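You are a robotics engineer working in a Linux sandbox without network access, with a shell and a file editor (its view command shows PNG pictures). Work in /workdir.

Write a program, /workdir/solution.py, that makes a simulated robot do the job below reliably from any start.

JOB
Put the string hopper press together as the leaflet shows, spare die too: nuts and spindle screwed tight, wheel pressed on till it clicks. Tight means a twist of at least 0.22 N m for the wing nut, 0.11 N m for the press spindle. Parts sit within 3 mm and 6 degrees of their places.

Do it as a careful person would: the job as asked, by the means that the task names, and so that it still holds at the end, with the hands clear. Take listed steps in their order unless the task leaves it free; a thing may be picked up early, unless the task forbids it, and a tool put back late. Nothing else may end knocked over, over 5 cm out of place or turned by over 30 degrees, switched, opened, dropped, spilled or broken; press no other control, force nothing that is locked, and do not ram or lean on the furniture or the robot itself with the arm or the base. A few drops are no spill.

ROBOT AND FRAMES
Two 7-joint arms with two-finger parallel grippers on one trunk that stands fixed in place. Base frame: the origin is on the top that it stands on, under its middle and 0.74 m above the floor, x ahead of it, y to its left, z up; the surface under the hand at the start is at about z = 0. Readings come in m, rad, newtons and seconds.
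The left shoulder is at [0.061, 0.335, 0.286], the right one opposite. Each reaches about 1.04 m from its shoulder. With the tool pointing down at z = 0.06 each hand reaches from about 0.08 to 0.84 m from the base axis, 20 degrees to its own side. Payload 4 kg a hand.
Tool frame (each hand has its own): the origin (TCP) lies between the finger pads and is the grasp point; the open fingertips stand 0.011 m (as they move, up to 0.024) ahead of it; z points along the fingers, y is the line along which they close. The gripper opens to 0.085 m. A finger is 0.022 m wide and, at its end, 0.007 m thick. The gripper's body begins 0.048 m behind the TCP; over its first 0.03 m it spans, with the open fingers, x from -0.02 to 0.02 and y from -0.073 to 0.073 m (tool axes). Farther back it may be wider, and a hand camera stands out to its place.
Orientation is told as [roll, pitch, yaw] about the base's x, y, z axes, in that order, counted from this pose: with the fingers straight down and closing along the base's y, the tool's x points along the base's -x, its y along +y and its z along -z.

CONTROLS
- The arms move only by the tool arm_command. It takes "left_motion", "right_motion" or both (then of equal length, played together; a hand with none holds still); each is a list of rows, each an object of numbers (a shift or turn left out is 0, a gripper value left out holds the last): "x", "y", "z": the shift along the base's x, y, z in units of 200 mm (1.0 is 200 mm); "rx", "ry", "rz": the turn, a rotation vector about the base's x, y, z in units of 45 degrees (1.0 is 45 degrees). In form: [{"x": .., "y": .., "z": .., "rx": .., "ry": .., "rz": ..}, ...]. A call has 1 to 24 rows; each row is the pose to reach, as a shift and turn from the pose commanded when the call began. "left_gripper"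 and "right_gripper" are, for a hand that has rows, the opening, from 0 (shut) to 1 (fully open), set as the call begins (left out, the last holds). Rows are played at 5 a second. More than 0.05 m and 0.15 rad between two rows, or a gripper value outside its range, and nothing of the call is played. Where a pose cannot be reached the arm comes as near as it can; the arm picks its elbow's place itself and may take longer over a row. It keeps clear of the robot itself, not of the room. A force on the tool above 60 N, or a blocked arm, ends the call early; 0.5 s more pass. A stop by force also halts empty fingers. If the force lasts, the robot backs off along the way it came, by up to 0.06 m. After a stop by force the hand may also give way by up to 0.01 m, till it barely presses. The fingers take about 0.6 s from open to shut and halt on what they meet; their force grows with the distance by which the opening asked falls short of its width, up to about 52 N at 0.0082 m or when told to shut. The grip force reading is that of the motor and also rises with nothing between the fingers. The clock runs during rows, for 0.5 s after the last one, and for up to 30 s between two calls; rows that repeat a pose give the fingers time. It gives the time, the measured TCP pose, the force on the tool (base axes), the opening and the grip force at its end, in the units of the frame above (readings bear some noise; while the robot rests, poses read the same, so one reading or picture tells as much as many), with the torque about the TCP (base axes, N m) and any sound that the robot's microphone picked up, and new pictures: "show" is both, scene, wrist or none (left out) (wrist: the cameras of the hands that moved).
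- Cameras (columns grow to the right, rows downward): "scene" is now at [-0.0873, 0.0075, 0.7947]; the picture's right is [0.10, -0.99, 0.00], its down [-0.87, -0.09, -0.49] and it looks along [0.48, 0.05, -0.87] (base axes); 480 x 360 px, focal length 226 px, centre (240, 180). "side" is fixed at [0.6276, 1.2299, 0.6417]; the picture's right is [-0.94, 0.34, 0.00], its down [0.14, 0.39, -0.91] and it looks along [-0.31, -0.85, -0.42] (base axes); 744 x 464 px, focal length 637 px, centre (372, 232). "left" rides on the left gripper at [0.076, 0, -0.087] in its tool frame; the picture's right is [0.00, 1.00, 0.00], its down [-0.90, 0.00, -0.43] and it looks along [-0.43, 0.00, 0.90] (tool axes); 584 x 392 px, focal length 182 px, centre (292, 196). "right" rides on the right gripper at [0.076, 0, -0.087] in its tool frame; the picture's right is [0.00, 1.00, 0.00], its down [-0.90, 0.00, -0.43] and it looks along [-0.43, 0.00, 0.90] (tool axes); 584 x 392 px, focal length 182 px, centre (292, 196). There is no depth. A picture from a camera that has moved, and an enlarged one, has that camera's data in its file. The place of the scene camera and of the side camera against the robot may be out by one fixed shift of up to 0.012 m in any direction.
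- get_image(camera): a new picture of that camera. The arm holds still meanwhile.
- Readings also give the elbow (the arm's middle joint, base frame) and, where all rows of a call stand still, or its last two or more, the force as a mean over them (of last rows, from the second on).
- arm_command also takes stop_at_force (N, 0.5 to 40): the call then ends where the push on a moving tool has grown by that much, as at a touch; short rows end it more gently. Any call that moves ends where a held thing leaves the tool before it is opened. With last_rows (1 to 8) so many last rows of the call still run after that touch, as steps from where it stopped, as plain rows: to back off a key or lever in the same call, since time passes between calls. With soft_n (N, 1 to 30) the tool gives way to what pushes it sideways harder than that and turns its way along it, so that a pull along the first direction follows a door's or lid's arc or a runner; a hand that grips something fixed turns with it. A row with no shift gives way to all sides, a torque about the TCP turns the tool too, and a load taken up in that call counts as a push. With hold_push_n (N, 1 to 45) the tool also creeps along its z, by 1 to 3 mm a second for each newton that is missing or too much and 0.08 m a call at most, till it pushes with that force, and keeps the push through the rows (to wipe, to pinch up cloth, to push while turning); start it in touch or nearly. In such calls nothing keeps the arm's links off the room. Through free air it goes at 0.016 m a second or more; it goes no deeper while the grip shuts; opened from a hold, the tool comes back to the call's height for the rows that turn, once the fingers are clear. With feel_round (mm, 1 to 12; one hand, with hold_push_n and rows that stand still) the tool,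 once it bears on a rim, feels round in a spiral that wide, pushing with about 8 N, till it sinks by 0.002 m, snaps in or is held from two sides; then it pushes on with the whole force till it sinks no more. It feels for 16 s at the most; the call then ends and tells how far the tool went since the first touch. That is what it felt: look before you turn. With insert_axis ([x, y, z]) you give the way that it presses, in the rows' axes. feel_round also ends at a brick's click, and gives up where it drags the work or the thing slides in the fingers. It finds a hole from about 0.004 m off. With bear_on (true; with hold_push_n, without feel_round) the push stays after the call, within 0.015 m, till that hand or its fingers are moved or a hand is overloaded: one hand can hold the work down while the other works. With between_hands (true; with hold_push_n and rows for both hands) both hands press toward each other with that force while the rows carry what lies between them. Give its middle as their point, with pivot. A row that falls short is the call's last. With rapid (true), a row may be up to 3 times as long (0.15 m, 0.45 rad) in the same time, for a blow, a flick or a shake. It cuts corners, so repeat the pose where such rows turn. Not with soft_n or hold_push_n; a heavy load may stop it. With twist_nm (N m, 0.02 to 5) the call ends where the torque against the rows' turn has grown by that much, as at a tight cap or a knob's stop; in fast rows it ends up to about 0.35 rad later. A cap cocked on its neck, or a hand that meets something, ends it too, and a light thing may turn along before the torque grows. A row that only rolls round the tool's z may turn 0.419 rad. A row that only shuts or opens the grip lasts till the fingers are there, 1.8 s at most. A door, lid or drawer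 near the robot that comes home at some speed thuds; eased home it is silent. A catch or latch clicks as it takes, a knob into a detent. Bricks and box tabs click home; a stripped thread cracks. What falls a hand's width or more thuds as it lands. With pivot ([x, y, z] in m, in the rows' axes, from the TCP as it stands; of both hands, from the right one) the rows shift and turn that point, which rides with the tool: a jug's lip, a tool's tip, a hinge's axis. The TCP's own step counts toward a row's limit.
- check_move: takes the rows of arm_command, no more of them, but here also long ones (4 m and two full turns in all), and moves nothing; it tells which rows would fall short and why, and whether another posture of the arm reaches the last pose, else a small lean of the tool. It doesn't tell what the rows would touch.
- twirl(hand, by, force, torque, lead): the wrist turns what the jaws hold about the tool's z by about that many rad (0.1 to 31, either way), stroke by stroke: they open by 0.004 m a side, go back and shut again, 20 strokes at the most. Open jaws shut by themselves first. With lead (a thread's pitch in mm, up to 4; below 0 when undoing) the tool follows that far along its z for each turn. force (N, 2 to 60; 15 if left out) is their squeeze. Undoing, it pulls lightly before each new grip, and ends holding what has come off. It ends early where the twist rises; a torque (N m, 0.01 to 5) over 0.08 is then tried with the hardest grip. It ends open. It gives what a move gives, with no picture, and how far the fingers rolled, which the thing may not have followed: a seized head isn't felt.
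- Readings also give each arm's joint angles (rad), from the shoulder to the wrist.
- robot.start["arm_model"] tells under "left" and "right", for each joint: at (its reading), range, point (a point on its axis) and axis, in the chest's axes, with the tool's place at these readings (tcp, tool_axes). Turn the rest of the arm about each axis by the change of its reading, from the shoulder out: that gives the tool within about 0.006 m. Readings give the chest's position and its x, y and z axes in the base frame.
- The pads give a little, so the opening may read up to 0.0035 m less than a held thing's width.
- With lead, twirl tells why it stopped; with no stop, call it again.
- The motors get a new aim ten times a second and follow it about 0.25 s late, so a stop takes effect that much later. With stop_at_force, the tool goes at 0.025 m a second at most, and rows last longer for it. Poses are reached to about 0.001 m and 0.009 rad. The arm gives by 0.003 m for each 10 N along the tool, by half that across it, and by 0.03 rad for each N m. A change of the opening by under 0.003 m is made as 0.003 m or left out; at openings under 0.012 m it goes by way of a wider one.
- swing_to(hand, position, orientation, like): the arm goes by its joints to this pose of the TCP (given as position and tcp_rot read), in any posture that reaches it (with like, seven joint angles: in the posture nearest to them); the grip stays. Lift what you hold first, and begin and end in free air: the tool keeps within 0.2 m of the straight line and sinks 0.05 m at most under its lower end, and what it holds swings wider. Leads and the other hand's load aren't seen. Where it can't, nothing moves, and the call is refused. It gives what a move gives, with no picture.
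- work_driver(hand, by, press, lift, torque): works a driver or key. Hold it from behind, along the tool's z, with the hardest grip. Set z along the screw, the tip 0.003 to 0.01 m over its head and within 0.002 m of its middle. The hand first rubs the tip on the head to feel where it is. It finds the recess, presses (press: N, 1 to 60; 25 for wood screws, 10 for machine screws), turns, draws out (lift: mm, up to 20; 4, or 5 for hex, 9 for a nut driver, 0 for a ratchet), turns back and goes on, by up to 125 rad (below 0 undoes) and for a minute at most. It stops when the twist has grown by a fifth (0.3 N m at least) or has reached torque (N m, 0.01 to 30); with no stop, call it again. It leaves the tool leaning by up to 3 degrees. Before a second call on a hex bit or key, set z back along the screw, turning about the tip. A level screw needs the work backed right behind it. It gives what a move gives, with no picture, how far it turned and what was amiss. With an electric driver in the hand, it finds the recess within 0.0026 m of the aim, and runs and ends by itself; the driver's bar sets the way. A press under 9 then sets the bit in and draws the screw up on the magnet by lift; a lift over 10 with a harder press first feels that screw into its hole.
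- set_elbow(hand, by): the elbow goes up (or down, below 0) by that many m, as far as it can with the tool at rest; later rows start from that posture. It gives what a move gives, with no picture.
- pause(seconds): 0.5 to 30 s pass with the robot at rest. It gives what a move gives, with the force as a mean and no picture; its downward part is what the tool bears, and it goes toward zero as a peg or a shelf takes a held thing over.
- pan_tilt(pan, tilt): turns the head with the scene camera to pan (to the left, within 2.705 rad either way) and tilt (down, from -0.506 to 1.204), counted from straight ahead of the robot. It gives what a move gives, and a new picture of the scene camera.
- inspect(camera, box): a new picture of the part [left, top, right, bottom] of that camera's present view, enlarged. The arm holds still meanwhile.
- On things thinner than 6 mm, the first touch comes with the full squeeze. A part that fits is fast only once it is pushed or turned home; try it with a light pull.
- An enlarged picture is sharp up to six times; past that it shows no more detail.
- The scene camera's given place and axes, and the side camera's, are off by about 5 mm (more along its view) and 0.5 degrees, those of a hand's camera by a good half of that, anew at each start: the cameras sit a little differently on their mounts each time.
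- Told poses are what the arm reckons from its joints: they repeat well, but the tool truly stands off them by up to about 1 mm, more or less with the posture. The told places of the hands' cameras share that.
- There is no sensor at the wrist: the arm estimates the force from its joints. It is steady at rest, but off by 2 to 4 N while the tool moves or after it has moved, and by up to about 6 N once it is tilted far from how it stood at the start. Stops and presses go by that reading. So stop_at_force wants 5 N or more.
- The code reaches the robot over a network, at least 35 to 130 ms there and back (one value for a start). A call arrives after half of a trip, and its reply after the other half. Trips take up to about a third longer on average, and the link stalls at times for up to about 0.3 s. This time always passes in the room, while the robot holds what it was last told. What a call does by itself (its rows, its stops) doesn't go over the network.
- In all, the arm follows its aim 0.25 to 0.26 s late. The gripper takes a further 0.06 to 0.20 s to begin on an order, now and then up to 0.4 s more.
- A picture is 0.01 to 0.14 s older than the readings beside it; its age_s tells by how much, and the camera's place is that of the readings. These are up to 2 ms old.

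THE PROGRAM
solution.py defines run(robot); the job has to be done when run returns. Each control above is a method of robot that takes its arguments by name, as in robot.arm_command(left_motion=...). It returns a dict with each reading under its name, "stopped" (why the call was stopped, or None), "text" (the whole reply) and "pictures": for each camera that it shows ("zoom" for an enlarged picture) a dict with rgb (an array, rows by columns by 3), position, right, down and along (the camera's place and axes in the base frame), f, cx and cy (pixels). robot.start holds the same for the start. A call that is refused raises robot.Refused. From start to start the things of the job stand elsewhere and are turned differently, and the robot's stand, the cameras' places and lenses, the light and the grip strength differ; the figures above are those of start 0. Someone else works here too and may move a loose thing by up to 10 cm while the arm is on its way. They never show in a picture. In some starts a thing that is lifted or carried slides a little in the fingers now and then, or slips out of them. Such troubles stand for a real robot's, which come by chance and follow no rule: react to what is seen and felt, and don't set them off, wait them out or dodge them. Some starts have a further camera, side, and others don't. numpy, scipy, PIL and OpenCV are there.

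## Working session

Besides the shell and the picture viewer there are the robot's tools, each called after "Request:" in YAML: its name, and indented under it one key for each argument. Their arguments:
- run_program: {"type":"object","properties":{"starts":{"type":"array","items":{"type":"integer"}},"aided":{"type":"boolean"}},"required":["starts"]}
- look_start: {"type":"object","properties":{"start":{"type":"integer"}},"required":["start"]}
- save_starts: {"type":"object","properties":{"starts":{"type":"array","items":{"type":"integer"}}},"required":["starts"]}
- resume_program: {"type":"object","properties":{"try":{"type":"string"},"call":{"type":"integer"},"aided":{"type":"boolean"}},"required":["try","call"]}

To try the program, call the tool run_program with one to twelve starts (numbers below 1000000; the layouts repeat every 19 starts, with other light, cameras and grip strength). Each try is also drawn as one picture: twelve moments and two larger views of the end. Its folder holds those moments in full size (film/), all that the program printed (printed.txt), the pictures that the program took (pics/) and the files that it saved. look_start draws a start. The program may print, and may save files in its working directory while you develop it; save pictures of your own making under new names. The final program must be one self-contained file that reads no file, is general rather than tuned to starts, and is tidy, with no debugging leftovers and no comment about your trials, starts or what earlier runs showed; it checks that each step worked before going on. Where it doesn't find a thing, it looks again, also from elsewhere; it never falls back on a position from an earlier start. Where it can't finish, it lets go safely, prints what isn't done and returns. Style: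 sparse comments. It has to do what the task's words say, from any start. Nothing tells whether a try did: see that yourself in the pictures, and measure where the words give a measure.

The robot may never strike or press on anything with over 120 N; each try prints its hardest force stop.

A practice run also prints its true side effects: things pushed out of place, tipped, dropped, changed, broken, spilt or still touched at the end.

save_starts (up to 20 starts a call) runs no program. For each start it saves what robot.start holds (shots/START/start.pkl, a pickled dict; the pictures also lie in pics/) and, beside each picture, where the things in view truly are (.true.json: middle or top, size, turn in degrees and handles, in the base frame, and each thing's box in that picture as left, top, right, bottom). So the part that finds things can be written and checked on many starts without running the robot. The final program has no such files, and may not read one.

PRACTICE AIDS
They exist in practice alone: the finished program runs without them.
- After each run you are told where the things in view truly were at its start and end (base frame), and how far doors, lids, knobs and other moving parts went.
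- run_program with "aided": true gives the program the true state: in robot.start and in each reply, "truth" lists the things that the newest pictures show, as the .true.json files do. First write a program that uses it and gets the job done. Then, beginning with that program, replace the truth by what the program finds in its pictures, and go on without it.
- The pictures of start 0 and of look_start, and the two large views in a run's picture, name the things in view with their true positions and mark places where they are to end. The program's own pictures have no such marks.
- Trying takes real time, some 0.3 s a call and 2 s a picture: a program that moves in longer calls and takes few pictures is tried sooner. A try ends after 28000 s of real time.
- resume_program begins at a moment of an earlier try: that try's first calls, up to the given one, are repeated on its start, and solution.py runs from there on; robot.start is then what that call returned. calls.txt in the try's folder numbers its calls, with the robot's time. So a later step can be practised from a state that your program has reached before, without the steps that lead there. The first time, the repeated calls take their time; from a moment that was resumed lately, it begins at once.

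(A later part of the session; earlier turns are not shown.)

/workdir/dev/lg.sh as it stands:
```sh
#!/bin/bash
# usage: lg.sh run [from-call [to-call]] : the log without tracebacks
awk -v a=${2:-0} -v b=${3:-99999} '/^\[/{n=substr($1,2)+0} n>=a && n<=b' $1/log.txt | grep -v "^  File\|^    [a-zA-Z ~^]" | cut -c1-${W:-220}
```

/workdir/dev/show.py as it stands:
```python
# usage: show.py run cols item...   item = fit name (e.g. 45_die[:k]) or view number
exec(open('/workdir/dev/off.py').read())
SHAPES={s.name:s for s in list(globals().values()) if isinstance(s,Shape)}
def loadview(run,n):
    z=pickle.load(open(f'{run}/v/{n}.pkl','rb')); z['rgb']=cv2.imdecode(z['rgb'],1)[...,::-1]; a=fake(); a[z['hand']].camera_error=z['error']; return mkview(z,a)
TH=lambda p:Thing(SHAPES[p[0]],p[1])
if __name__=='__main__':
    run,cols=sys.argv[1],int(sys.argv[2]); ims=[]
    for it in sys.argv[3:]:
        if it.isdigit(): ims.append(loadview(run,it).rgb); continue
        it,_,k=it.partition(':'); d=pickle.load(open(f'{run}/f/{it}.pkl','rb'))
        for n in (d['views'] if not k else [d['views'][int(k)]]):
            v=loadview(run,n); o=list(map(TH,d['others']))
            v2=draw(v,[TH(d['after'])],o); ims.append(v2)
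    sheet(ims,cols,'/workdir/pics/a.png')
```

View /workdir/pics/a.png

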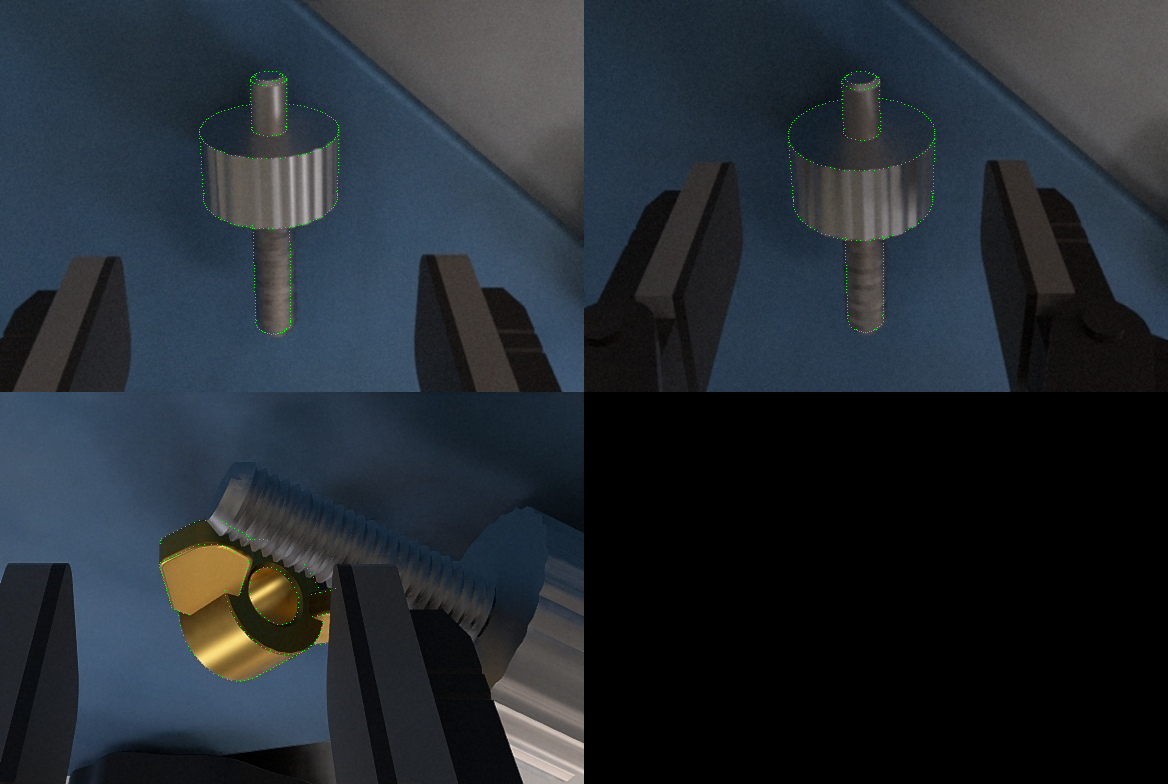

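```bash
cd /workdir; sed -n '420,427p' runs/038_start51/calls.txt | cut -c1-420; W=400 dev/lg.sh runs/038_start51 426 426; W=200 dev/lg.sh runs/038_start51 417 419; W=200 dev/lg.sh runs/038_start51 | grep -a "spindle" | head -5
```

```text
420 708.2 s inspect
421 709.2 s arm_command
422 710.0 s arm_command
423 710.8 s arm_command
424 711.6 s arm_command
425 712.6 s arm_command
426 713.8 s arm_command
427 716.0 s arm_command
[426 t=713]     arm_c r [0 0 0 0 0 0] {'right_gripper': 0.0} -> [ 257.1 -220.4   43.8] F [3.6 2.3 0.4] T [-39.  61.  20.] o 0.0 ff 33.5 j7 0.508 STOP stopped in row 1 (right hand): the force on the tool passed its limit at 60 N (the readings are from after the stop); the commanded pose is  right joints allow a turn about the tool's z of: [3.491, -2.793] | stops so far: 1, the hardest at 60 N
[417 t=699]     swing l   -> [259.9 666.7 357.8] F [ 0.  -0.9  1. ] T [  0.  26. -14.] o 49.7 ff 0.1 j7 0.309  
[418 t=704]     swing r   -> [ 289.9 -237.8   89.8] F [2.  2.  0.5] T [-33.  19.  11.] o 29.9 ff 0.0 j7 -1.072  
[419 t=704] sight_loose wing nut [419] score 0.56 n 293 d [-4.2  1.2 -1. ] r [  5.  -15.5  -0.6] at [ 237.6 -208.9   18. ] tilt 90.0
  found      press spindle 0.50 [ 250.3 -260.1   24.9] tilt 90 
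[433 t=723] update press spindle [431, 433] score 0.06 n 176 d [-3.3  0.5  0. ] r [-0.  -0.   3.9] at [ 247.  -259.6   24.9] tilt 90.0
[433 t=723] find_parts ['press spindle', 'wing nut'] [431, 433] cpu 4 
  found      press spindle 0.57 [ 225.5 -235.6   22.3] tilt 75
[571 t=984] ==== STEP 13 press spindle
```

```bash
cd /workdir; W=215 dev/lg.sh runs/038_start47 338 436 | grep -av "swing \|update"
```

```text
[338 t=533]     arm_c l [ -7.4  -0.4 -40.2  -0.1   0.1  -0.3] {'stop_at_force': 9} -> [ 114.9 -103.5   45.9] F [-0.2 -0.3  0.1] T [  0. -12.  12.] o 30.4 ff 0.2 j7 -1.632  
[339 t=533] sight_loose wing nut [339] score 0.58 n 205 d [-0.1 -0.2  0. ] r [-0.3  0.2 -0.5] at [  91.3 -113.     8.2] tilt 90.0
[340 t=535]     arm_c l [ -3.8  -0.8 -19.7  -0.1   0.2  -0.5] {'stop_at_force': 9} -> [ 110.9 -103.8   26.2] F [0.1 0.2 1.7] T [-12.   2.  11.] o 30.4 ff 0.1 j7 -1.63  
[341 t=536]     arm_c l [0 0 0 0 0 0] {'left_gripper': 0.0} -> [ 110.9 -103.9   26.4] F [0.  0.4 1.8] T [-15.  -2.  12.] o 12.5 ff 37.7 j7 -1.63  
[342 t=537]     arm_c l [ 0.  0. 60.  0.  0.  0.]  -> [ 111.5 -104.2   86.4] F [-1.9 -0.7 -0.7] T [ 12. -34.  -6.] o 12.5 ff 38.2 j7 -1.606  
[343 t=537] sight_held wing nut [343] score 0.79 n 86 d [ 0.6 -0.1 -0.4] r [ 0.2  0.8 -0.2] at [  92.6 -113.4   68.5] tilt 89.4
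[348 t=548] sight_stand press stand [348] score 0.49 n 218 d [ 1.6  1.3 -1. ] r [ 0.   0.  -0.4] at [326.3  16.6 103. ] tilt 0.0
[349 t=550]     arm_c l [ 65.7 -61.9 -14.6   0.1   0.1   0.1]  -> [382.6 112.1 236.9] F [-1.5 -3.1 -0.6] T [-1. -9. 17.] o 12.5 ff 38.0 j7 -1.035  
[350 t=551]     arm_c l [ -0.4  -0.8 -12.8   0.   -0.4  -0. ] {'stop_at_force': 9} -> [381.6 111.  224.3] F [-2.  -1.7 -1.2] T [-17.  -2.  27.] o 12.5 ff 38.3 j7 -0.993  
[351 t=551] sight_held wing nut [351] score 0.70 n 90 d [ 0.3 -0.7  0.5] r [0.4 0.2 0.2] at [363.8  92.5 214.2] tilt 0.6
[352 t=551] sight_stand press stand [352, 351] score 0.52 n 251 d [ 1.1  1.6 -0.4] r [0.  0.  0.3] at [327.4  18.1 103.6] tilt 0.0
[353 t=552]     arm_c l [ 0.9  2.4  0.6  0.1  0.6 -0.6]  -> [382.7 113.4 224.5] F [-1.7 -2.  -1.2] T [-15.  -7.  22.] o 12.5 ff 38.0 j7 -1.021  
[354 t=552] sight_held wing nut [354] score 0.68 n 94 d [-0.2 -0.2 -0.1] r [ 0.  -0.1 -0. ] at [364.7  95.3 214.1] tilt 0.4
[355 t=552] sight_stand press stand [355, 354] score 0.60 n 275 d [ 0.5 -1.1 -1.4] r [0.  0.  0.1] at [327.9  17.1 102.6] tilt 0.0
[356 t=553]     arm_c l [ 0.1 -1.1 -0.3 -0.4  0.2  0.1]  -> [383.5 112.4 224.1] F [-1.6 -1.7 -0.9] T [-13.  -8.  13.] o 12.5 ff 37.8 j7 -1.023  
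[357 t=554]     arm_c l [ -0.   -0.  -20.5   0.    0.    0. ] {'stop_at_force': 10} -> [383.6 112.5 211.1] F [-3.6 -2.  -0.9] T [ -9. -11.  40.] o 12.5 ff 37.7 j7 -0.986 STOP stopped in row 1 (left hand): the force 
[358 t=560]     arm_c l [0 0 0 0 0 0] {'hold_push_n': 10, 'feel_round': 4, 'insert_axis': [0, 0, -1]} -> [380.4 111.1 203. ] F [-3.2 -1.9 -1. ] T [-35.   4.  20.] o 12.5 ff 37.7 j7 -0.953 STOP stopped in row 1 (left
[359 t=560]     arm_c l [0.  0.  0.6 0.  0.  0. ] {'stop_at_force': 10} -> [380.4 111.1 203. ] F [-3.1 -1.5 -1.2] T [-37.   4.  23.] o 12.5 ff 37.6 j7 -0.953  
[360 t=562]     arm_c l [0 0 0 0 0 0] {'left_gripper': 0.276} -> [380.5 111.2 203.7] F [-2.9 -1.3 -2.2] T [-43.  -1.  25.] o 23.0 ff 0.1 j7 -0.955  
[361 t=564]     arm_c l [ 6.9 59.1  7.9  0.   0.   0. ] {'stop_at_force': 12} -> [386.7 170.3 210.9] F [-2.1 -1.4 -1.4] T [-23.  -7.  24.] o 23.0 ff 0.1 j7 -1.03  
[362 t=564] upright wing nut score 0.53 n 294 d [-3.5 -2.  -0.9] foot 173.1 yaw 2 tilt 1.6
[362 t=564] !!!! SETBACK the wing nut does not sit in its place
[363 t=567]     arm_c r [0 0 0 0 0 0] {'right_gripper': 1.0} -> [ 284.  -673.7  357.7] F [-0.6 -0.5  1.6] T [ 2. 11.  5.] o 84.6 ff 0.1 j7 -0.658  
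[370 t=584] upright wing nut score 0.32 n 311 d [-1.  -2.2 -1.1] foot 172.9 yaw 2 tilt 1.8
[371 t=586]     arm_c l [0 0 0 0 0 0] {'left_gripper': 1.0} -> [260.4 667.1 358.7] F [-1.6 -0.3  0.3] T [ -2. -23.   4.] o 84.6 ff 0.0 j7 -0.73  
[378 t=596] find_parts ['wing nut'] [376, 378] cpu 2
[378 t=596] ==== STEP 11 wing nut
[378 t=596] plan wing nut cpu 0.6 from [ 147.4 -335.    18.9] to press stand [364.8  94.1 182.6] left 4.09 w 12 z [-0.28, 0.87, -0.42] at [ 22.7 -18.2  28. ]
[379 t=600]     arm_c l [0 0 0 0 0 0] {'left_gripper': 0.353} -> [314.2 143.6 295.7] F [-1.  -1.6 -1.2] T [ 22. -18.   0.] o 30.4 ff 0.1 j7 -0.923  
[382 t=608] sight_loose wing nut [382] score 0.57 n 288 d [ 0.4 -3.1  0.6] r [-1.6  3.5 -2.6] at [ 147.9 -338.1   19.5] tilt 90.0
[383 t=610]     arm_c l [  1.6 -23.  -35.7  -1.6   3.6  -2.7] {'stop_at_force': 9} -> [ 166.6 -303.6   53.6] F [-2.7 -1.4  0.2] T [ 23. -31.   5.] o 30.4 ff 0.1 j7 -1.456  
[384 t=610] sight_loose wing nut [384] score 0.53 n 291 d [-0.2  0.2 -0. ] r [ 2.6 -5.9  1.2] at [ 147.6 -337.9   19.5] tilt 90.0
[384 t=610] !!!! SETBACK the wing nut needs another grip as it now lies
[385 t=612]     arm_c l [ 5.7 20.5 33.9  0.   0.   0. ] {'stop_at_force': 12} -> [ 172.1 -282.5   86.9] F [-2.5 -0.9  0.4] T [ 17. -33.  10.] o 30.4 ff 0.0 j7 -1.471  
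[385 t=612] ==== STEP 11 wing nut
[385 t=612] plan wing nut cpu 0.6 from [ 147.6 -337.9   19.5] to press stand [364.8  94.1 182.6] left 5.11 w 12 z [-0.28, 0.87, -0.42] at [ 22.3 -16.9  27.3]
[386 t=614]     arm_c l [0 0 0 0 0 0] {'left_gripper': 0.353} -> [ 172.1 -282.6   86.9] F [-2.4 -0.8  0.4] T [ 17. -31.   9.] o 30.4 ff 0.0 j7 -1.473  
[390 t=625] sight_loose wing nut [390] score 0.53 n 288 d [-0.  -2.3 -0.3] r [-1.   2.2 -0.4] at [ 147.6 -340.2   19.2] tilt 90.0
[391 t=627]     arm_c l [ -0.7 -20.8 -35.8  -0.9   2.1  -0.5] {'stop_at_force': 9} -> [ 162.8 -306.5   53.7] F [-0.7 -2.  -0.1] T [ 18. -13.   8.] o 30.4 ff 0.1 j7 1.599  
[392 t=627] sight_loose wing nut [392] score 0.52 n 216 d [-0.4 -0.5  0.2] r [-0.4  1.  -0. ] at [ 147.2 -340.7   19.4] tilt 90.0
[393 t=629]     arm_c l [ -1.2 -10.6 -17.7  -0.4   1.2  -0.1] {'stop_at_force': 9} -> [ 162.3 -316.6   38.1] F [-1.4  0.3  2.9] T [ 10. -13.   9.] o 30.4 ff 0.0 j7 1.627  
[394 t=630]     arm_c l [-0.7 -0.5 -2.1  0.  -0.2  0.2]  -> [ 162.3 -316.8   38. ] F [-1.4  2.8  5.6] T [ 14. -30.  14.] o 30.4 ff 0.7 j7 1.621  
[395 t=631]     arm_c l [-0.7 -0.3 -2.  -0.1  0.1 -0.1]  -> [ 162.6 -317.    37.8] F [-0.9  4.3  8.6] T [ 17. -41.  22.] o 30.8 ff 1.2 j7 1.623  
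[396 t=632]     arm_c l [-1.  -0.1 -1.8  0.1  0.2 -0.2]  -> [ 163.3 -317.4   37.5] F [-0.1  5.2 11.6] T [ 21. -45.  31.] o 30.8 ff 1.5 j7 1.627  
[397 t=633]     arm_c l [0 0 0 0 0 0] {'left_gripper': 0.0} -> [ 168.  -318.3   37.9] F [6.1 1.8 9.7] T [ 38. -25.   1.] o 0.0 ff 31.0 j7 1.632  
[398 t=634]     arm_c l [0 0 0 0 0 0] {'left_gripper': 0.353} -> [ 168.2 -317.9   37.7] F [-2.4 -1.3 -0.1] T [ 24. -23.  14.] o 30.0 ff 0.1 j7 1.632  
[398 t=634] !!!! SETBACK the wing nut was not caught by the fingers
[399 t=636]     arm_c l [ 3.5 20.  34.5  0.   0.   0. ] {'stop_at_force': 12} -> [ 162.8 -297.8   65.9] F [-1.5 -1.5 -0.2] T [ 14. -15.  -7.] o 30.0 ff 0.0 j7 1.634  
[400 t=637]     arm_c r [0 0 0 0 0 0] {'right_gripper': 1.0} -> [ 284.1 -673.4  357.9] F [-0.1  1.5  1.8] T [-28.   6.  13.] o 84.6 ff 0.0 j7 -0.66  
[408 t=654] find_parts ['wing nut', 'wing nut'] [406, 408] cpu 4 
  found      wing nut 0.57 [ 155.8 -341.3   18.9] tilt 90
[408 t=654] ==== STEP 11 wing nut
[408 t=654] plan wing nut cpu 2.0 from [ 155.8 -341.3   18.9] to mat [ 256.5 -378.1   10. ] left 5.70 w 21 z [0.17, -0.98, 0.0] at [-3.3 19.  10.7]
[409 t=661]     arm_c l [0 0 0 0 0 0] {'left_gripper': 0.464} -> [260.1 666.3 358.2] F [-0.2 -1.1  0.1] T [ 3. -3. -7.] o 40.2 ff 0.0 j7 1.861  
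[413 t=676] sight_loose wing nut [413] score 0.62 n 286 d [-1.  -1.5  0.8] r [-1.3  8.9 -0.9] at [ 154.8 -342.8   19.7] tilt 90.0
[414 t=678]     arm_c l [ -9.1  -3.  -39.1  -1.2   8.9  -0.8] {'stop_at_force': 9} -> [ 174.7 -341.    54.8] F [-1.6 -1.9 -0.9] T [ 27. -20.   0.] o 40.2 ff 0.0 j7 -1.077  
[415 t=678] sight_loose wing nut [415] score 0.57 n 285 d [0.3 0.2 0.4] r [ 0.1 -0.5  0. ] at [ 155.1 -342.6   20.1] tilt 90.0
[416 t=680]     arm_c l [-10.3  -0.9 -17.7  -0.   -0.4  -0. ] {'stop_at_force': 9} -> [ 164.1 -341.6   36.9] F [-1.6 -0.9  0.7] T [ 15. -27.  -8.] o 40.2 ff 0.1 j7 -1.059  
[417 t=681]     arm_c l [0 0 0 0 0 0] {'left_gripper': 0.0} -> [ 164.2 -342.3   38.4] F [-1.  -2.7  2.6] T [  0. -13. -12.] o 21.1 ff 38.3 j7 -1.059  
[418 t=682]     arm_c l [ 0.  0. 60.  0.  0.  0.]  -> [ 163.4 -341.3   96.2] F [-0.6 -1.5 -1. ] T [  2.   5. -14.] o 21.1 ff 37.9 j7 -1.115  
[419 t=682] sight_held wing nut [419] score 0.67 n 212 d [ 0.4  0.9 -1.4] r [-0.4  1.1 -0.2] at [ 155.5 -342.3   79. ] tilt 90.0
[420 t=684] !!!! SETBACK swing_to was refused: it found no way there; nothing moved
[421 t=684] REFUSED swing_to swing_to was refused: it found no way there; nothing moved
[424 t=695]     arm_c l [-0.5  0.2 -0.2 -0.  -0.  -0.1]  -> [ 253.4 -377.6   97.5] F [-1.6 -0.8 -0.6] T [  3. -11.  -1.] o 21.1 ff 37.7 j7 2.061  
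[425 t=698]     arm_c l [  0.7   0.1 -47.8  -0.   -0.   -0.1] {'stop_at_force': 9} -> [ 255.2 -376.8   49.2] F [-0.9  0.  -0.2] T [ -9. -18.  10.] o 21.1 ff 38.4 j7 2.096  
[426 t=698] sight_held wing nut [426] score 0.66 n 231 d [-0.3 -1.7  0.1] r [0.6 0.3 0. ] at [ 257.6 -379.2   30.4] tilt 89.4
[427 t=698]     arm_c l [-1.3  0.9  0.5  0.5 -0.4  0.5]  -> [ 253.5 -376.4   50. ] F [-1.4 -1.3 -1.1] T [ 15. -29.  -6.] o 21.1 ff 37.7 j7 2.077  
[428 t=700]     arm_c l [ -0.   -0.  -13.3   0.    0.    0. ] {'stop_at_force': 10} -> [ 253.5 -376.6   40.9] F [0.1 1.9 5.6] T [15. 19.  5.] o 21.1 ff 37.9 j7 2.077  
[429 t=716]     arm_c l [0 0 0 0 0 0] {'hold_push_n': 10, 'feel_round': 4, 'insert_axis': [0, 0, -1]} -> [ 254.7 -376.4   40.8] F [-1.5  4.   8. ] T [  7. -47.  -3.] o 21.1 ff 38.0 j7 2.1  left joints allow a turn a
[430 t=717]     arm_c l [-0.  -0.  -4.1  0.   0.   0. ] {'stop_at_force': 10} -> [ 254.6 -376.5   40.8] F [-2.   4.7 13.3] T [ 15. -43.  -7.] o 21.1 ff 37.7 j7 2.089  
[431 t=734]     arm_c l [0 0 0 0 0 0] {'hold_push_n': 10, 'feel_round': 4, 'insert_axis': [0, 0, -1]} -> [ 254.9 -376.2   40.7] F [2.1 0.2 7.5] T [ 11. -32.  -2.] o 21.1 ff 37.9 j7 2.08  left joints allow a turn abo
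[432 t=735]     arm_c l [-0. -0. -4.  0.  0.  0.] {'stop_at_force': 10} -> [ 254.8 -376.3   40.7] F [ 0.3  2.5 12.8] T [ 23. -37.   7.] o 21.1 ff 37.5 j7 2.094  
[433 t=751]     arm_c l [0 0 0 0 0 0] {'hold_push_n': 10, 'feel_round': 4, 'insert_axis': [0, 0, -1]} -> [ 254.9 -375.8   40.9] F [3.  0.7 7.9] T [  5. -25.  -6.] o 21.1 ff 37.9 j7 2.087  left joints allow a turn ab
[433 t=751] !!!! SETBACK the wing nut does not go down into its place
[434 t=754]     arm_c l [ 0.   0.  46.8  0.   0.   0. ] {'stop_at_force': 15} -> [ 251.4 -374.1   81. ] F [-1.7  0.3 -0.6] T [-15. -37. -15.] o 21.1 ff 38.0 j7 2.108  
[434 t=754] SETDOWN left
[436 t=761]     arm_c l [ -0.  -0. -70.   0.   0.   0.] {'stop_at_force': 7} -> [ 272.3 -369.6   38.6] F [-1.9 -1.1  0.9] T [ 20. -13.  14.] o 21.1 ff 38.1 j7 2.691 STOP stopped in row 3 (left hand): the force on th
```

```bash
cd /workdir; W=170 dev/lg.sh runs/038_start47 0 362 | grep -a "stand\|STEP\|upright" | awk '{$1=$1};1' | sed 's/sight_stand press stand//' | cut -c1-140; python3 dev/show.py runs/038_start47 2 348_stand 352_stand:0 355_stand:0 100_stand:0
```

```text
[33 t=53] ==== STEP 0 star die
[33 t=53] plan star die cpu 0.6 from [290.3 357.1 18.8] to press stand [278.8 79.1 28. ] left 2.10 w 59 z [-0.26, 0.0, -0.97] at [ 3.2 0. 26
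[47 t=98]  [47] score 0.62 n 742 d [ 0.2 -0.9 0.3] r [ 0. 0. -0.3] at [323.6 14.1 104.3] tilt 0.0
[51 t=107]  [51, 50] score 0.51 n 886 d [-0.1 0.6 -0.4] r [0. 0. 0.2] at [323.5 14.7 103.6] tilt 0.0
[56 t=114] upright star die score 0.52 n 681 d [-0. 0.3 0.4] foot 18.4 yaw 95 tilt 0.3
[56 t=114] ==== STEP 1 catch dish
[56 t=114] plan catch dish cpu 1.2 from [484.9 437.5 17. ] to press stand [353.4 12. 27.6] left 3.07 w 3 z [0.0, -0.83, -0.56] at [ 0. 60. 2
[72 t=138]  [72] score 0.52 n 941 d [ 0.9 -0.5 -1.2] r [0. 0. 0.2] at [324.4 14.2 102.8] tilt 0.0
[76 t=146]  [76, 75] score 0.41 n 1313 d [-0.8 0.4 -0.8] r [ 0. 0. -0.1] at [323.5 14.6 103.2] tilt 0.0
[81 t=153] upright catch dish score 0.58 n 525 d [0.8 1.3 0.6] foot 18.6 yaw 150 tilt 0.3
[81 t=153] ==== STEP 2 short spacer
[81 t=153] plan short spacer cpu 3.1 from [251.1 455.5 30. ] to press stand [360.5 91.7 27.2] left 1.68 w 22 z [-0.77, 0.0, -0.64] at [12.5 
[96 t=174]  [96] score 0.63 n 217 d [ 0.3 0.5 -0.1] r [ 0. 0. -0.] at [323.9 15.2 103.9] tilt 0.0
[100 t=177]  [100, 99] score 0.24 n 102 d [0.7 0.3 0.2] r [0. 0. 0.1] at [324.6 15.5 104.2] tilt 0.0
[100 t=177] !!!! SETBACK the press stand is not where it was seen
[108 t=193] refind_stand press stand [106, 108] score 0.61 n 771 d [-0.6 0.1 -0.3] r [0. 0. 0.3] at [323.2 15.3 103.6] tilt 0.0
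[108 t=193] ==== STEP 2 short spacer
[113 t=205]  [113] score 0.56 n 391 d [ 0.4 -1.2 0.3] r [ 0. 0. -0.1] at [323.6 14. 104.3] tilt 0.0
[117 t=208]  [117, 116] score 0.39 n 108 d [-2.1 1.5 0.3] r [ 0. 0. -0.2] at [321.5 15.5 104.3] tilt 0.0
[124 t=232] upright short spacer score 0.60 n 215 d [ 3.1 -0.4 -1.5] foot 16.5 yaw 45 tilt 1.3
[128 t=237] upright short spacer score 0.59 n 166 d [ 2.3 -0.1 0.2] foot 18.2 yaw 45 tilt 0.3
[128 t=237] ==== STEP 2 short spacer
[128 t=237] ==== STEP 3 short spacer
[128 t=237] plan short spacer cpu 1.3 from [ 92.3 217.5 20. ] to press stand [344.3 -66.8 28.3] left 1.73 w 22 z [-0.77, 0.0, -0.64] at [15.
[141 t=254]  [141] score 0.60 n 699 d [ 2.4 -1.5 0.7] r [ 0. 0. -0.] at [323.9 14.1 104.7] tilt 0.0
[145 t=257]  [145, 144] score 0.69 n 381 d [0.8 0.6 0.6] r [0. 0. 0.1] at [324.7 14.7 104.6] tilt 0.0
[150 t=270] upright short spacer score 0.68 n 245 d [-0.2 -0.3 -0.6] foot 17.4 yaw 15 tilt 0.7
[150 t=270] ==== STEP 4 barrel bracket
[150 t=270] plan barrel bracket cpu 0.3 from [ 422. -268.9 28.1] to press stand [354.6 12.1 68.6] right 1.13 w 72 z [0.0, 0.0, -1.0] at [ 0.
[170 t=298]  [170] score 0.61 n 487 d [-1.7 -0.1 -0.5] r [0. 0. 0.3] at [323. 14.6 103.5] tilt 0.0
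[174 t=301]  [174, 173] score 0.64 n 643 d [ 0.3 0.8 -0.5] r [ 0. 0. -0.2] at [323.4 15.4 103.5] tilt 0.0
[180 t=313] upright barrel bracket score 0.49 n 750 d [-0.1 -0.1 0.6] foot 58.6 yaw 85 tilt 0.3
[180 t=313] ==== STEP 5 noodle die
[196 t=333]  [196] score 0.61 n 453 d [-0.7 -0.9 -0.5] r [0. 0. 0.] at [322.7 14.6 103.5] tilt 0.0
[200 t=340]  [200, 199] score 0.66 n 486 d [ 1. -0. -0.1] r [0. 0. 0.1] at [323.6 14.5 103.9] tilt 0.0
[205 t=346] upright noodle die score 0.63 n 693 d [ 0.4 0.8 -0. ] foot 57.6 yaw 125 tilt 0.1
[205 t=346] ==== STEP 6 barrel
[217 t=365] ==== STEP 6 barrel
[230 t=384]  [230] score 0.59 n 715 d [ 0.9 -0.3 0.5] r [ 0. 0. -0.3] at [324.5 14.2 104.5] tilt 0.0
[234 t=391]  [234, 233] score 0.65 n 726 d [-0. 0.6 -0.7] r [0. 0. 0.] at [324.4 14.8 103.3] tilt 0.0
[240 t=399] upright barrel score 0.54 n 555 d [ 0.2 -0. 1.6] foot 63.4 yaw 175 tilt 0.1
[240 t=399] ==== STEP 7 piston
[256 t=419]  [256] score 0.62 n 468 d [-0.1 -0.4 -0.1] r [0. 0. 0.] at [324.3 14.5 103.9] tilt 0.0
[260 t=424]  [260, 259] score 0.50 n 702 d [-0.1 0. -0.4] r [0. 0. 0.1] at [324.2 14.5 103.6] tilt 0.0
[264 t=431] upright piston score 0.75 n 314 d [0.7 0.2 1.1] foot 89.2 yaw 36 tilt 0.8
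[264 t=431] ==== STEP 8 long spacer
[264 t=431] plan long spacer cpu 3.1 from [210.9 179. 49.7] to press stand [361. 91.6 79.6] left 1.00 w 22 z [-0.5, 0.0, -0.87] at [ 7.1 0. 
[277 t=449]  [277] score 0.57 n 475 d [-0.5 0.6 0.3] r [ 0. 0. -0.3] at [323.7 15.1 104.3] tilt 0.0
[281 t=452]  [281, 280] score 0.72 n 359 d [0.4 0.8 0.4] r [0. 0. 0.1] at [324.1 15.9 104.4] tilt 0.0
[286 t=463] upright long spacer score 0.76 n 194 d [ 0.1 -0.7 -0.2] foot 69.8 yaw 56 tilt 0.3
[286 t=463] ==== STEP 9 long spacer
[286 t=463] plan long spacer cpu 1.6 from [167.9 403.4 50. ] to press stand [346.9 -66.5 80.4] left 1.69 w 22 z [-0.77, 0.0, -0.64] at [10.9
[300 t=483]  [300] score 0.54 n 393 d [-0.2 -1.1 0.7] r [0. 0. 0.2] at [323.9 14.8 104.7] tilt 0.0
[304 t=485]  [304, 303] score 0.62 n 316 d [0.4 0.4 1. ] r [0. 0. 0.] at [324.3 15.2 105. ] tilt 0.0
[309 t=496] upright long spacer score 0.69 n 334 d [-0.4 -0.9 -1.1] foot 68.9 yaw 36 tilt 0.5
[309 t=496] ==== STEP 10 top bridge
[309 t=496] plan top bridge cpu 0.3 from [ 332.1 -269. 30. ] to press stand [354.2 12.6 161. ] left 1.01 w 30 z [0.26, 0.0, -0.97] at [-3.8 
[323 t=512]  [323] score 0.71 n 351 d [ 0.4 0.3 -0.6] r [ 0. 0. -0.1] at [324.7 15.5 103.4] tilt 0.0
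[327 t=514]  [327, 326] score 0.67 n 574 d [-0.1 -0.3 -0.6] r [0. 0. 0.] at [324.7 15.3 103.4] tilt 0.0
[333 t=523] upright top bridge score 0.48 n 449 d [-0.4 0. 0.5] foot 150.5 yaw 85 tilt 0.6
[333 t=523] ==== STEP 11 wing nut
[333 t=523] plan wing nut cpu 2.5 from [ 91.8 -112.1 9.1] to press stand [361.5 92.3 183.4] left 2.50 w 12 z [-0.1, -0.98, -0.14] at [18.7 1
[348 t=548]  [348] score 0.49 n 218 d [ 1.6 1.3 -1. ] r [ 0. 0. -0.4] at [326.3 16.6 103. ] tilt 0.0
[352 t=551]  [352, 351] score 0.52 n 251 d [ 1.1 1.6 -0.4] r [0. 0. 0.3] at [327.4 18.1 103.6] tilt 0.0
[355 t=552]  [355, 354] score 0.60 n 275 d [ 0.5 -1.1 -1.4] r [0. 0. 0.1] at [327.9 17.1 102.6] tilt 0.0
[362 t=564] upright wing nut score 0.53 n 294 d [-3.5 -2. -0.9] foot 173.1 yaw 2 tilt 1.6
```

View /workdir/pics/a.png

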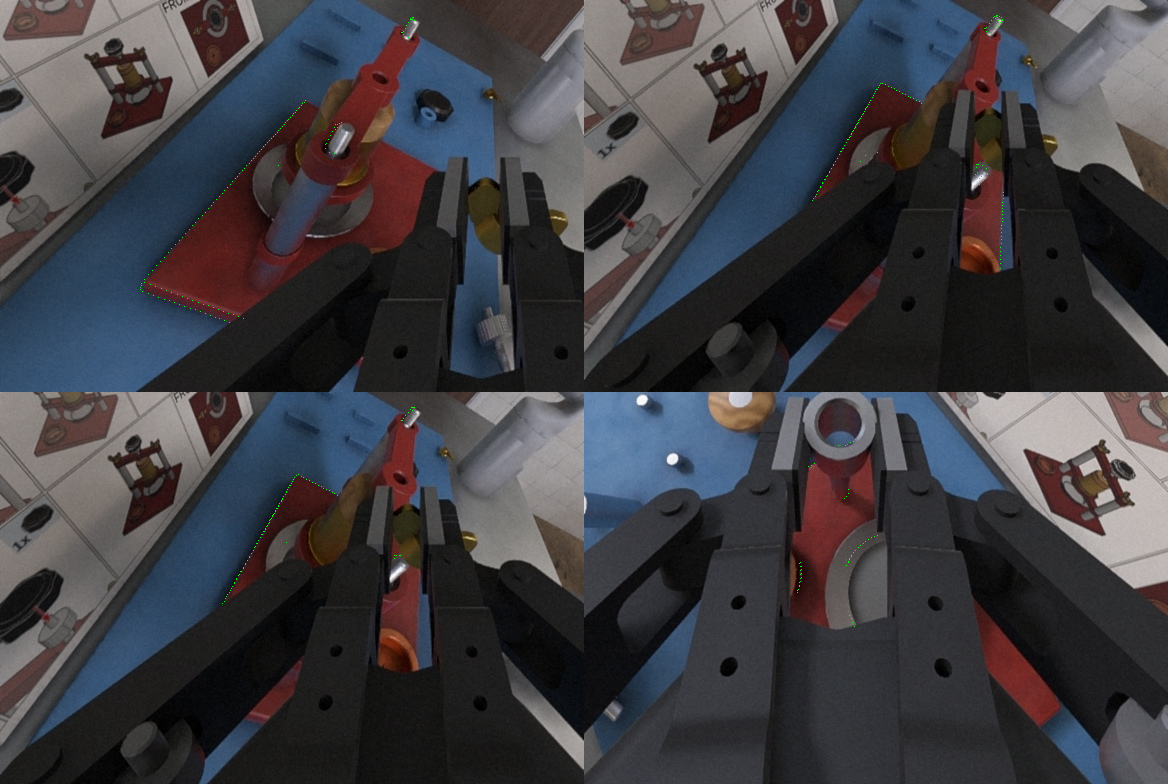

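```bash
cd /workdir; echo == 52; W=190 dev/lg.sh runs/038_start52 452 474 | grep -av "swing \|gripper"; W=190 dev/lg.sh runs/038_start52 322 336 | grep -av "swing \|gripper"; echo == 54;  W=190 dev/lg.sh runs/038_start54 288 312 | grep -av "gripper"; echo == 56; W=190 dev/lg.sh runs/038_start56 432 448 | grep -av "swing \|gripper"
```

```text
== 52
[452 t=776]     arm_c r [ 0.  0.  0. -0. -0. -4.]  -> [389.8  45.3 200.9] F [0.8 1.1 2.8] T [-48.  22.  70.] o 17.2 ff 51.8 j7 -1.168  
[453 t=776]     arm_c r [ 0.  0.  0. -0. -0. -4.]  -> [389.8  45.3 200.9] F [0.8 1.  2.6] T [-36.  23.  61.] o 17.6 ff 51.6 j7 -1.234  
[454 t=777]     arm_c r [ 0.  0.  0. -0. -0. -4.]  -> [389.8  45.3 200.9] F [ 0.8 -0.5  4. ] T [-26.  15.  91.] o 17.6 ff 52.3 j7 -1.29  
[455 t=778] TWIST 0.97
[456 t=782]     arm_c r [ 0.2  0.3 60.   0.   0.   0. ] {'stop_at_force': 12} -> [390.1  46.  261.1] F [-0.6 -0.4 -0.9] T [ 4. -5. -8.] o 50.4 ff 0.1 j7 -1.258  
[457 t=782] upright wing nut score 0.59 n 276 d [-0.4 -1.6  0.1] foot 164.4 yaw 48 tilt 0.0
[457 t=782] ==== STEP 12 wing nut
[457 t=782] plan wing nut cpu 0.7 from [ 182.6 -316.2   19.6] to press stand [ 390.2 -114.7  183.9] right 4.45 w 12 z [0.0, 1.0, -0.0] at [ 16.9 -18.5  19.2]
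[462 t=791] sight_loose wing nut [462] score 0.14 n 296 d [-0.9 -1.  -3.7] r [-11.7   5.8  -4.5] at [ 181.7 -317.2   15.8] tilt 70.0
[462 t=791] !!!! SETBACK the wing nut is not where it was seen
[467 t=799] update hand wheel [465, 467] score 0.63 n 337 d [-1.   0.3 -0.1] r [0.  0.  0.9] at [ 257.6 -403.9   18.8] tilt 0.0
[467 t=799] update wing nut [465, 467] score 0.31 n 136 d [ 0.9  0.2 -1. ] r [3.1 3.7 1.3] at [ 183.5 -316.    18.6] tilt 84.8
[467 t=799] find_parts ['wing nut'] [465, 467] cpu 2 
  found      wing nut 0.60 [ 178.2 -320.8    9.1] tilt 90
[467 t=799] ==== STEP 12 wing nut
[467 t=799] !!!! SETBACK the wing nut cannot be taken where it lies
[472 t=806] update hand wheel [470, 472] score 0.63 n 337 d [0.2 0.  0. ] r [-0.  -0.   0.2] at [ 257.7 -403.8   18.8] tilt 0.0
[472 t=806] update wing nut [470, 472] score 0.62 n 148 d [ 0.2  0.2 -0.1] r [ 0.2 -0.1 -0.1] at [ 178.3 -320.6    9. ] tilt 90.0
[472 t=806] find_parts [] [470, 472] cpu 0
[472 t=806] ==== STEP 12 wing nut
[472 t=806] !!!! SETBACK the wing nut cannot be taken where it lies
[326 t=531] sight_loose wing nut [326] score 0.69 n 297 d [-0.8  1.2 -0.5] r [-0.   1.3 -1.9] at [ 195.7 -211.1   18.5] tilt 90.0
[327 t=534]     arm_c l [  6.9  -3.6 -39.4  -0.2   1.6  -1.6] {'stop_at_force': 9} -> [ 173.9 -197.2   54.7] F [1.2 2.2 1.8] T [-37.  16. -11.] o 30.0 ff 0.0 j7 -0.056  left joints allow a t
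[328 t=534] sight_loose wing nut [328] score 0.04 n 295 d [4.1 1.7 0.5] r [-0.  -1.4 -0.7] at [ 199.8 -209.4   18.9] tilt 90.0
[328 t=534] !!!! SETBACK the wing nut is not where it was seen
[336 t=548] update wing nut [334, 336] score 0.59 n 133 d [-0.7 -0.1 -0.1] r [-2.3  3.9  0.2] at [ 281.2 -279.9   18.8] tilt 90.0
[336 t=548] update wing nut [334, 336] score 0.06 n 143 d [1.9 1.3 0.4] r [-0.1  1.5  6. ] at [ 197.6 -209.8   18.9] tilt 90.0
[336 t=548] update press spindle [334, 336] score 0.49 n 178 d [-0.8 -0.1  0.1] r [0.  0.  0.2] at [ 185.4 -125.4   14.9] tilt 90.0
[336 t=548] find_parts ['press spindle', 'wing nut'] [334, 336] cpu 3 
  found      press spindle 0.49 [ 185.4 -125.4   14.9] tilt 90 
  found      wing nut 0.35 [ 182.6 -316.2   19.6] tilt 81
[336 t=548] ==== STEP 11 wing nut
[336 t=548] plan wing nut cpu 2.9 from [ 281.2 -279.9   18.8] to press stand [390.   45.3 183.9] right 2.86 w 12 z [-0.19, -0.94, -0.29] at [20.6 18.3 24.8]
== 54
[289 t=443]     swing l   -> [363.7  27.  237.8] F [ 2.1 -0.4  3.1] T [-1. 43. 28.] o 47.9 ff 0.0 j7 -2.19  
[290 t=444]     swing l   -> [325.6 -75.  243.3] F [ 0.9 -2.   2.8] T [37. 29. 16.] o 47.9 ff 0.0 j7 -2.356  
[291 t=446]     swing l   -> [ 332.  -225.2  113.5] F [ 0.3 -2.3  0.3] T [48.  4. -2.] o 47.9 ff 0.0 j7 -2.384  
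[292 t=447]     swing l   -> [ 385.7 -206.1  101.7] F [ 0.8 -2.5  1.3] T [41. 10.  5.] o 47.9 ff 0.0 j7 -2.279  
[293 t=447] sight_loose top bridge [293] score 0.58 n 541 d [-0.2  0.8 -0.1] r [ 0. -0. -0.] at [ 385.7 -224.6   30. ] tilt 0.0
[294 t=450]     arm_c l [  0.   -9.5 -38.2  -0.    0.    0.2] {'stop_at_force': 9} -> [ 386.3 -215.    64.3] F [ 0.3 -2.4  0.5] T [42.  4. -9.] o 47.9 ff 0.1 j7 -2.271  
[295 t=450] sight_loose top bridge [295] score 0.58 n 531 d [-0.  -0.1 -0.2] r [-0. -0.  0.] at [ 385.7 -224.7   29.7] tilt 0.0
[296 t=452]     arm_c l [ -0.6  -5.9 -20.3   0.    0.   -0.1] {'stop_at_force': 9} -> [ 385.1 -221.4   43.8] F [ 1.8 -1.4  1.3] T [ 24.  20. -13.] o 47.9 ff 0.0 j7 -2.267  
[297 t=453]     arm_c l [ 0.6  0.5  0.2  0.   0.  -0.1]  -> [ 386.4 -221.3   44.1] F [ 1.7 -0.7  1.5] T [26.  6. -2.] o 47.9 ff 0.1 j7 -2.257  
[299 t=455]     arm_c l [ 0.  0. 60.  0.  0.  0.]  -> [ 386.5 -220.8  105.3] F [-0.4 -0.9  2.3] T [39. -2. -2.] o 0.0 ff 28.1 j7 -2.311 STOP stopped in row 3 (left hand): the held thing left
[299 t=455] !!!! SETBACK the top bridge slipped out of the fingers
[301 t=459]     swing l   -> [524.6 213.1 469.1] F [ 1.2 -2.4  2. ] T [57. 26. 24.] o 0.0 ff 28.0 j7 -2.271  
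[302 t=462]     swing l   -> [283.9 674.5 357. ] F [ 0.8 -1.7  0.4] T [44. 13. 14.] o 0.0 ff 27.8 j7 -2.213  
[303 t=465]     swing r   -> [ 342.  -248.4  295.7] F [-1.4 -0.6  0.4] T [  9. -26.   9.] o 85.1 ff 0.2 j7 -1.487  
[305 t=467]     swing r   -> [ 335.8 -174.4  295.9] F [-0.2  0.6 -0.4] T [-17.  -1.   7.] o 85.1 ff 0.0 j7 -1.115  
[306 t=467] update wing nut [304, 306] score 0.55 n 124 d [-1.3  0.3 -0.1] r [-0.3 -1.9 -0.6] at [ 272.  -327.5   18.9] tilt 90.0
[306 t=467] update press spindle [304, 306] score 0.47 n 191 d [-1.2  0.5 -0.1] r [ 0.  -0.   0.1] at [ 276.9 -277.5   24.8] tilt 90.0
[306 t=467] find_parts ['top bridge', 'press spindle'] [304, 306] cpu 5 
  found      top bridge 0.53 [ 400.3 -224.8   30.2] tilt 180 
  found      press spindle 0.47 [ 276.9 -277.5   24.9] tilt 90
[306 t=467] ==== STEP 10 top bridge
[306 t=467] !!!! SETBACK the top bridge cannot be taken where it lies
[308 t=474]     swing r   -> [ 349.8 -275.1  295.6] F [-0.7  2.9 -0.8] T [-36.  -8. -10.] o 85.1 ff 0.0 j7 -1.009  
[310 t=476]     swing r   -> [ 349.8 -174.3  296. ] F [-1.5 -1.  -0.4] T [  9. -43.  -4.] o 85.1 ff 0.1 j7 -1.059  
[311 t=476] update top bridge [309, 311] score 0.54 n 629 d [ 0.2 -0.1 -0. ] r [-0.  0.  0.] at [ 400.4 -225.    30.2] tilt 180.0
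[311 t=476] update press spindle [309, 311] score 0.48 n 184 d [-0.  0.  0.] r [-0.  0. -0.] at [ 276.9 -277.4   24.9] tilt 90.0
[311 t=476] find_parts ['press spindle'] [309, 311] cpu 1 
  found      press spindle 0.48 [ 276.9 -277.4   24.9] tilt 90
[311 t=476] ==== STEP 10 top bridge
[311 t=476] !!!! SETBACK the top bridge cannot be taken where it lies
== 56
[432 t=729] upright wing nut score 0.69 n 276 d [-0.5 -0.7 -1. ] foot 164.5 yaw 126 tilt 0.0
[432 t=729] ==== STEP 12 wing nut
[432 t=729] plan wing nut cpu 1.9 from [ 149.7 -285.4   18.7] to mat [ 261.3 -384.    10. ] left 4.88 w 21 z [0.17, -0.98, 0.0] at [-3.3 19.  10.7]
[440 t=752] sight_loose wing nut [440] score 0.68 n 272 d [-4.  -4.   0.2] r [16.5 -5.3  0.1] at [ 145.8 -289.4   18.9] tilt 90.0
[440 t=752] !!!! SETBACK the wing nut needs another grip as it now lies
[441 t=755]     arm_c l [ 1.6  5.  39.7  0.   0.   0. ] {'stop_at_force': 12} -> [ 155.4 -270.2  136.6] F [-0.1  1.1  0.5] T [ -5. -23.  -2.] o 40.0 ff 0.1 j7 0.944  
[441 t=755] ==== STEP 12 wing nut
[441 t=755] !!!! SETBACK the wing nut cannot be taken where it lies
```

```bash
cd /workdir; cat dev/st.py; cat dev/src/20_body.py | sed -n 1,75p; ls runs/038_start52/s runs/038_start56/s | tr '\n' ' '; python3 dev/show.py runs/038_start52 2 467_nut 462_nut; cp pics/a.png pics/b.png;  python3 dev/show.py runs/038_start56 2 440_nut $(ls runs/038_start56/f | grep nut | sort -n | awk -F_ '$1>441' | sed 's/.pkl//' | head -1):0; python3 -c "
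from PIL import Image
a,b=Image.open('pics/b.png'),Image.open('pics/a.png'); c=Image.new('RGB',(a.width,a.height+b.height)); c.paste(a,(0,0)); c.paste(b,(0,a.height)); c.save('pics/c.png')"
```

```text
exec(open('/workdir/dev/show.py').read().split("if __name__")[0])
def state(run,n):
    st=pickle.load(open(f'{run}/s/{n}.pkl','rb'))
    class R: start=st['start']
    cell=Cell(R()); cell.readings=st['readings']
    cell.stand,cell.scenery,cell.loose,cell.fitted=TH(st['stand']),*(list(map(TH,st[k])) for k in ('scenery','loose','fitted'))
    cell.mat,cell.socket=cell.scenery[:2]; cell.busy={a for a in cell.arms if a.name in st['busy']}
    for a,(e,h,g) in zip(cell.arms,st['arms']): a.camera_error,a.held,a.grip=e,h and TH(h),g
    return cell,st['todo']

# -------------------------------------------------------- the robot's body

CAMERA_AT = np.array([0.076, 0, -0.087])
CAMERA_AXES = turn(-25.5 * DEG * Y) @ turn(90 * DEG * Z)
FULL_OPENING = 0.085
JOINT_MARGIN = 0.1


def chain(a, b, radius, step=None):
    a, b = np.array(a, float), np.array(b, float)
    n = int(np.ceil(norm(b - a) / (step or 1.1 * radius))) + 1
    return np.c_[np.linspace(a, b, n), np.full(n, radius)]


def fingertip(opening):
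    """How far the fingertips stand ahead of the TCP."""
    return np.sqrt(0.0575 ** 2 - (opening / 2 - 0.0057) ** 2) - 0.033


@cache
def _hand_balls(opening_mm):
    y, tip = opening_mm / 2, fingertip(opening_mm * MM) / MM
    share = opening_mm * MM / FULL_OPENING
    knuckle, driver = (y + 25.5, tip - 51), (55.5 + 6.6 * share, -64 - 23.6 * share)
    finger = [chain((-9, y + 2, tip - 2), (9, y + 2, tip - 2), 2, 6), chain((-9, y + 5, tip - 2), (9, y + 5, tip - 2), 2, 9),
              chain((-7.5, y + 3.5, tip - 7), (7.5, y + 3.5, tip - 7), 3.5, 7.5)]
    for s in (-1, 1):
        finger += [chain((5 * s, y + 6.5, tip - 13), (5 * s, y + 6.5, tip - 36), 6.5, 8),
                   chain((10 * s, y + 9, tip - 45), (10 * s, 16, -75), 9, 16),
                   chain((6 * s, *knuckle), (6 * s, *driver), 9, 14)]
    finger = np.concatenate(finger + [chain((0, y + 14, tip - 47), (0, *knuckle), 10), chain((0, *driver), (0, 31, -84), 11, 16)])
    body = [chain((0, -14, -69), (0, 14, -69), 20, 14), chain((0, 0, -124), (0, 0, -310), 44, 35),
            *(chain((x, -18, -109), (x, 18, -109), 19, 18) for x in (-20, 20)),
            *(chain((-44, y, -95), (-44, y, -112), 15, 17) for y in (-8, 8)),
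            chain((45, 0, -119), (70, 0, -108), 9, 25), chain((82, 0, -100), (82, 0, -100), 20),
            chain((62, -36, -156), (62, 36, -156), 21, 24)]
    return np.concatenate([finger, finger * [1, -1, 1, 1], *body]) * MM


def hand_balls(opening):
    """Balls (x, y, z, radius) in the tool frame that make up a hand."""
    return _hand_balls(int(round(np.clip(opening, 0, FULL_OPENING) / MM)))


def wary_hand(opening):
    """The hand's balls with a margin that grows from the fingertips backwards."""
    balls = hand_balls(opening).copy()
    balls[:, 3] += np.clip(0.05 * (fingertip(opening) - balls[:, 2]), 0.6 * MM, 7 * MM)
    return balls


def before_camera(balls):
    return balls[(balls[:, 0] < 0.03) & (balls[:, 2] > -0.1)]


def carry_balls(T, balls):
    centres = carry(T, balls[:, :3])
    return np.concatenate([centres, np.broadcast_to(balls[:, 3:], centres.shape[:-1] + (1,))], -1)


def ball_gap(a, b):
    """The least gap between the balls a[..., :, :] and the balls b."""
    return (norm(a[..., :, None, :3] - b[..., None, :, :3]) - a[..., :, None, 3] - b[..., None, :, 3]).min((-1, -2))


def behind(balls, points, eye):
    """Whether the balls hide each point from the eye."""
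    rays, offsets = unit(points - eye), balls[:, :3] - eye
    ahead = rays @ offsets.T
    covered = (offsets ** 2).sum(1) - ahead ** 2 < (balls[:, 3] + 1.2 * MM) ** 2
    return (covered & (ahead > 0) & (ahead < norm(points - eye)[:, None] + 3 * MM)).any(1)


TRUNK = np.concatenate([
runs/038_start52/s: 109.pkl 132.pkl 158.pkl 182.pkl 209.pkl 232.pkl 254.pkl 276.pkl 299.pkl 320.pkl 328.pkl 33.pkl 336.pkl 40.pkl 45.pkl 457.pkl 462.pkl 467.pkl 472.pkl 477.pkl 48.pkl 482.pkl 487.pkl 492.pkl 497.pkl 502.pkl 507.pkl 512.pkl 517.pkl 53.pkl 58.pkl 63.pkl 84.pkl  runs/038_start56/s: 103.pkl 115.pkl 120.pkl 141.pkl 167.pkl 190.pkl 217.pkl 240.pkl 263.pkl 287.pkl 310.pkl 32.pkl 432.pkl 440.pkl 441.pkl 450.pkl 455.pkl 460.pkl 465.pkl 470.pkl 475.pkl 480.pkl 485.pkl 490.pkl 495.pkl 55.pkl 81.pkl 
```

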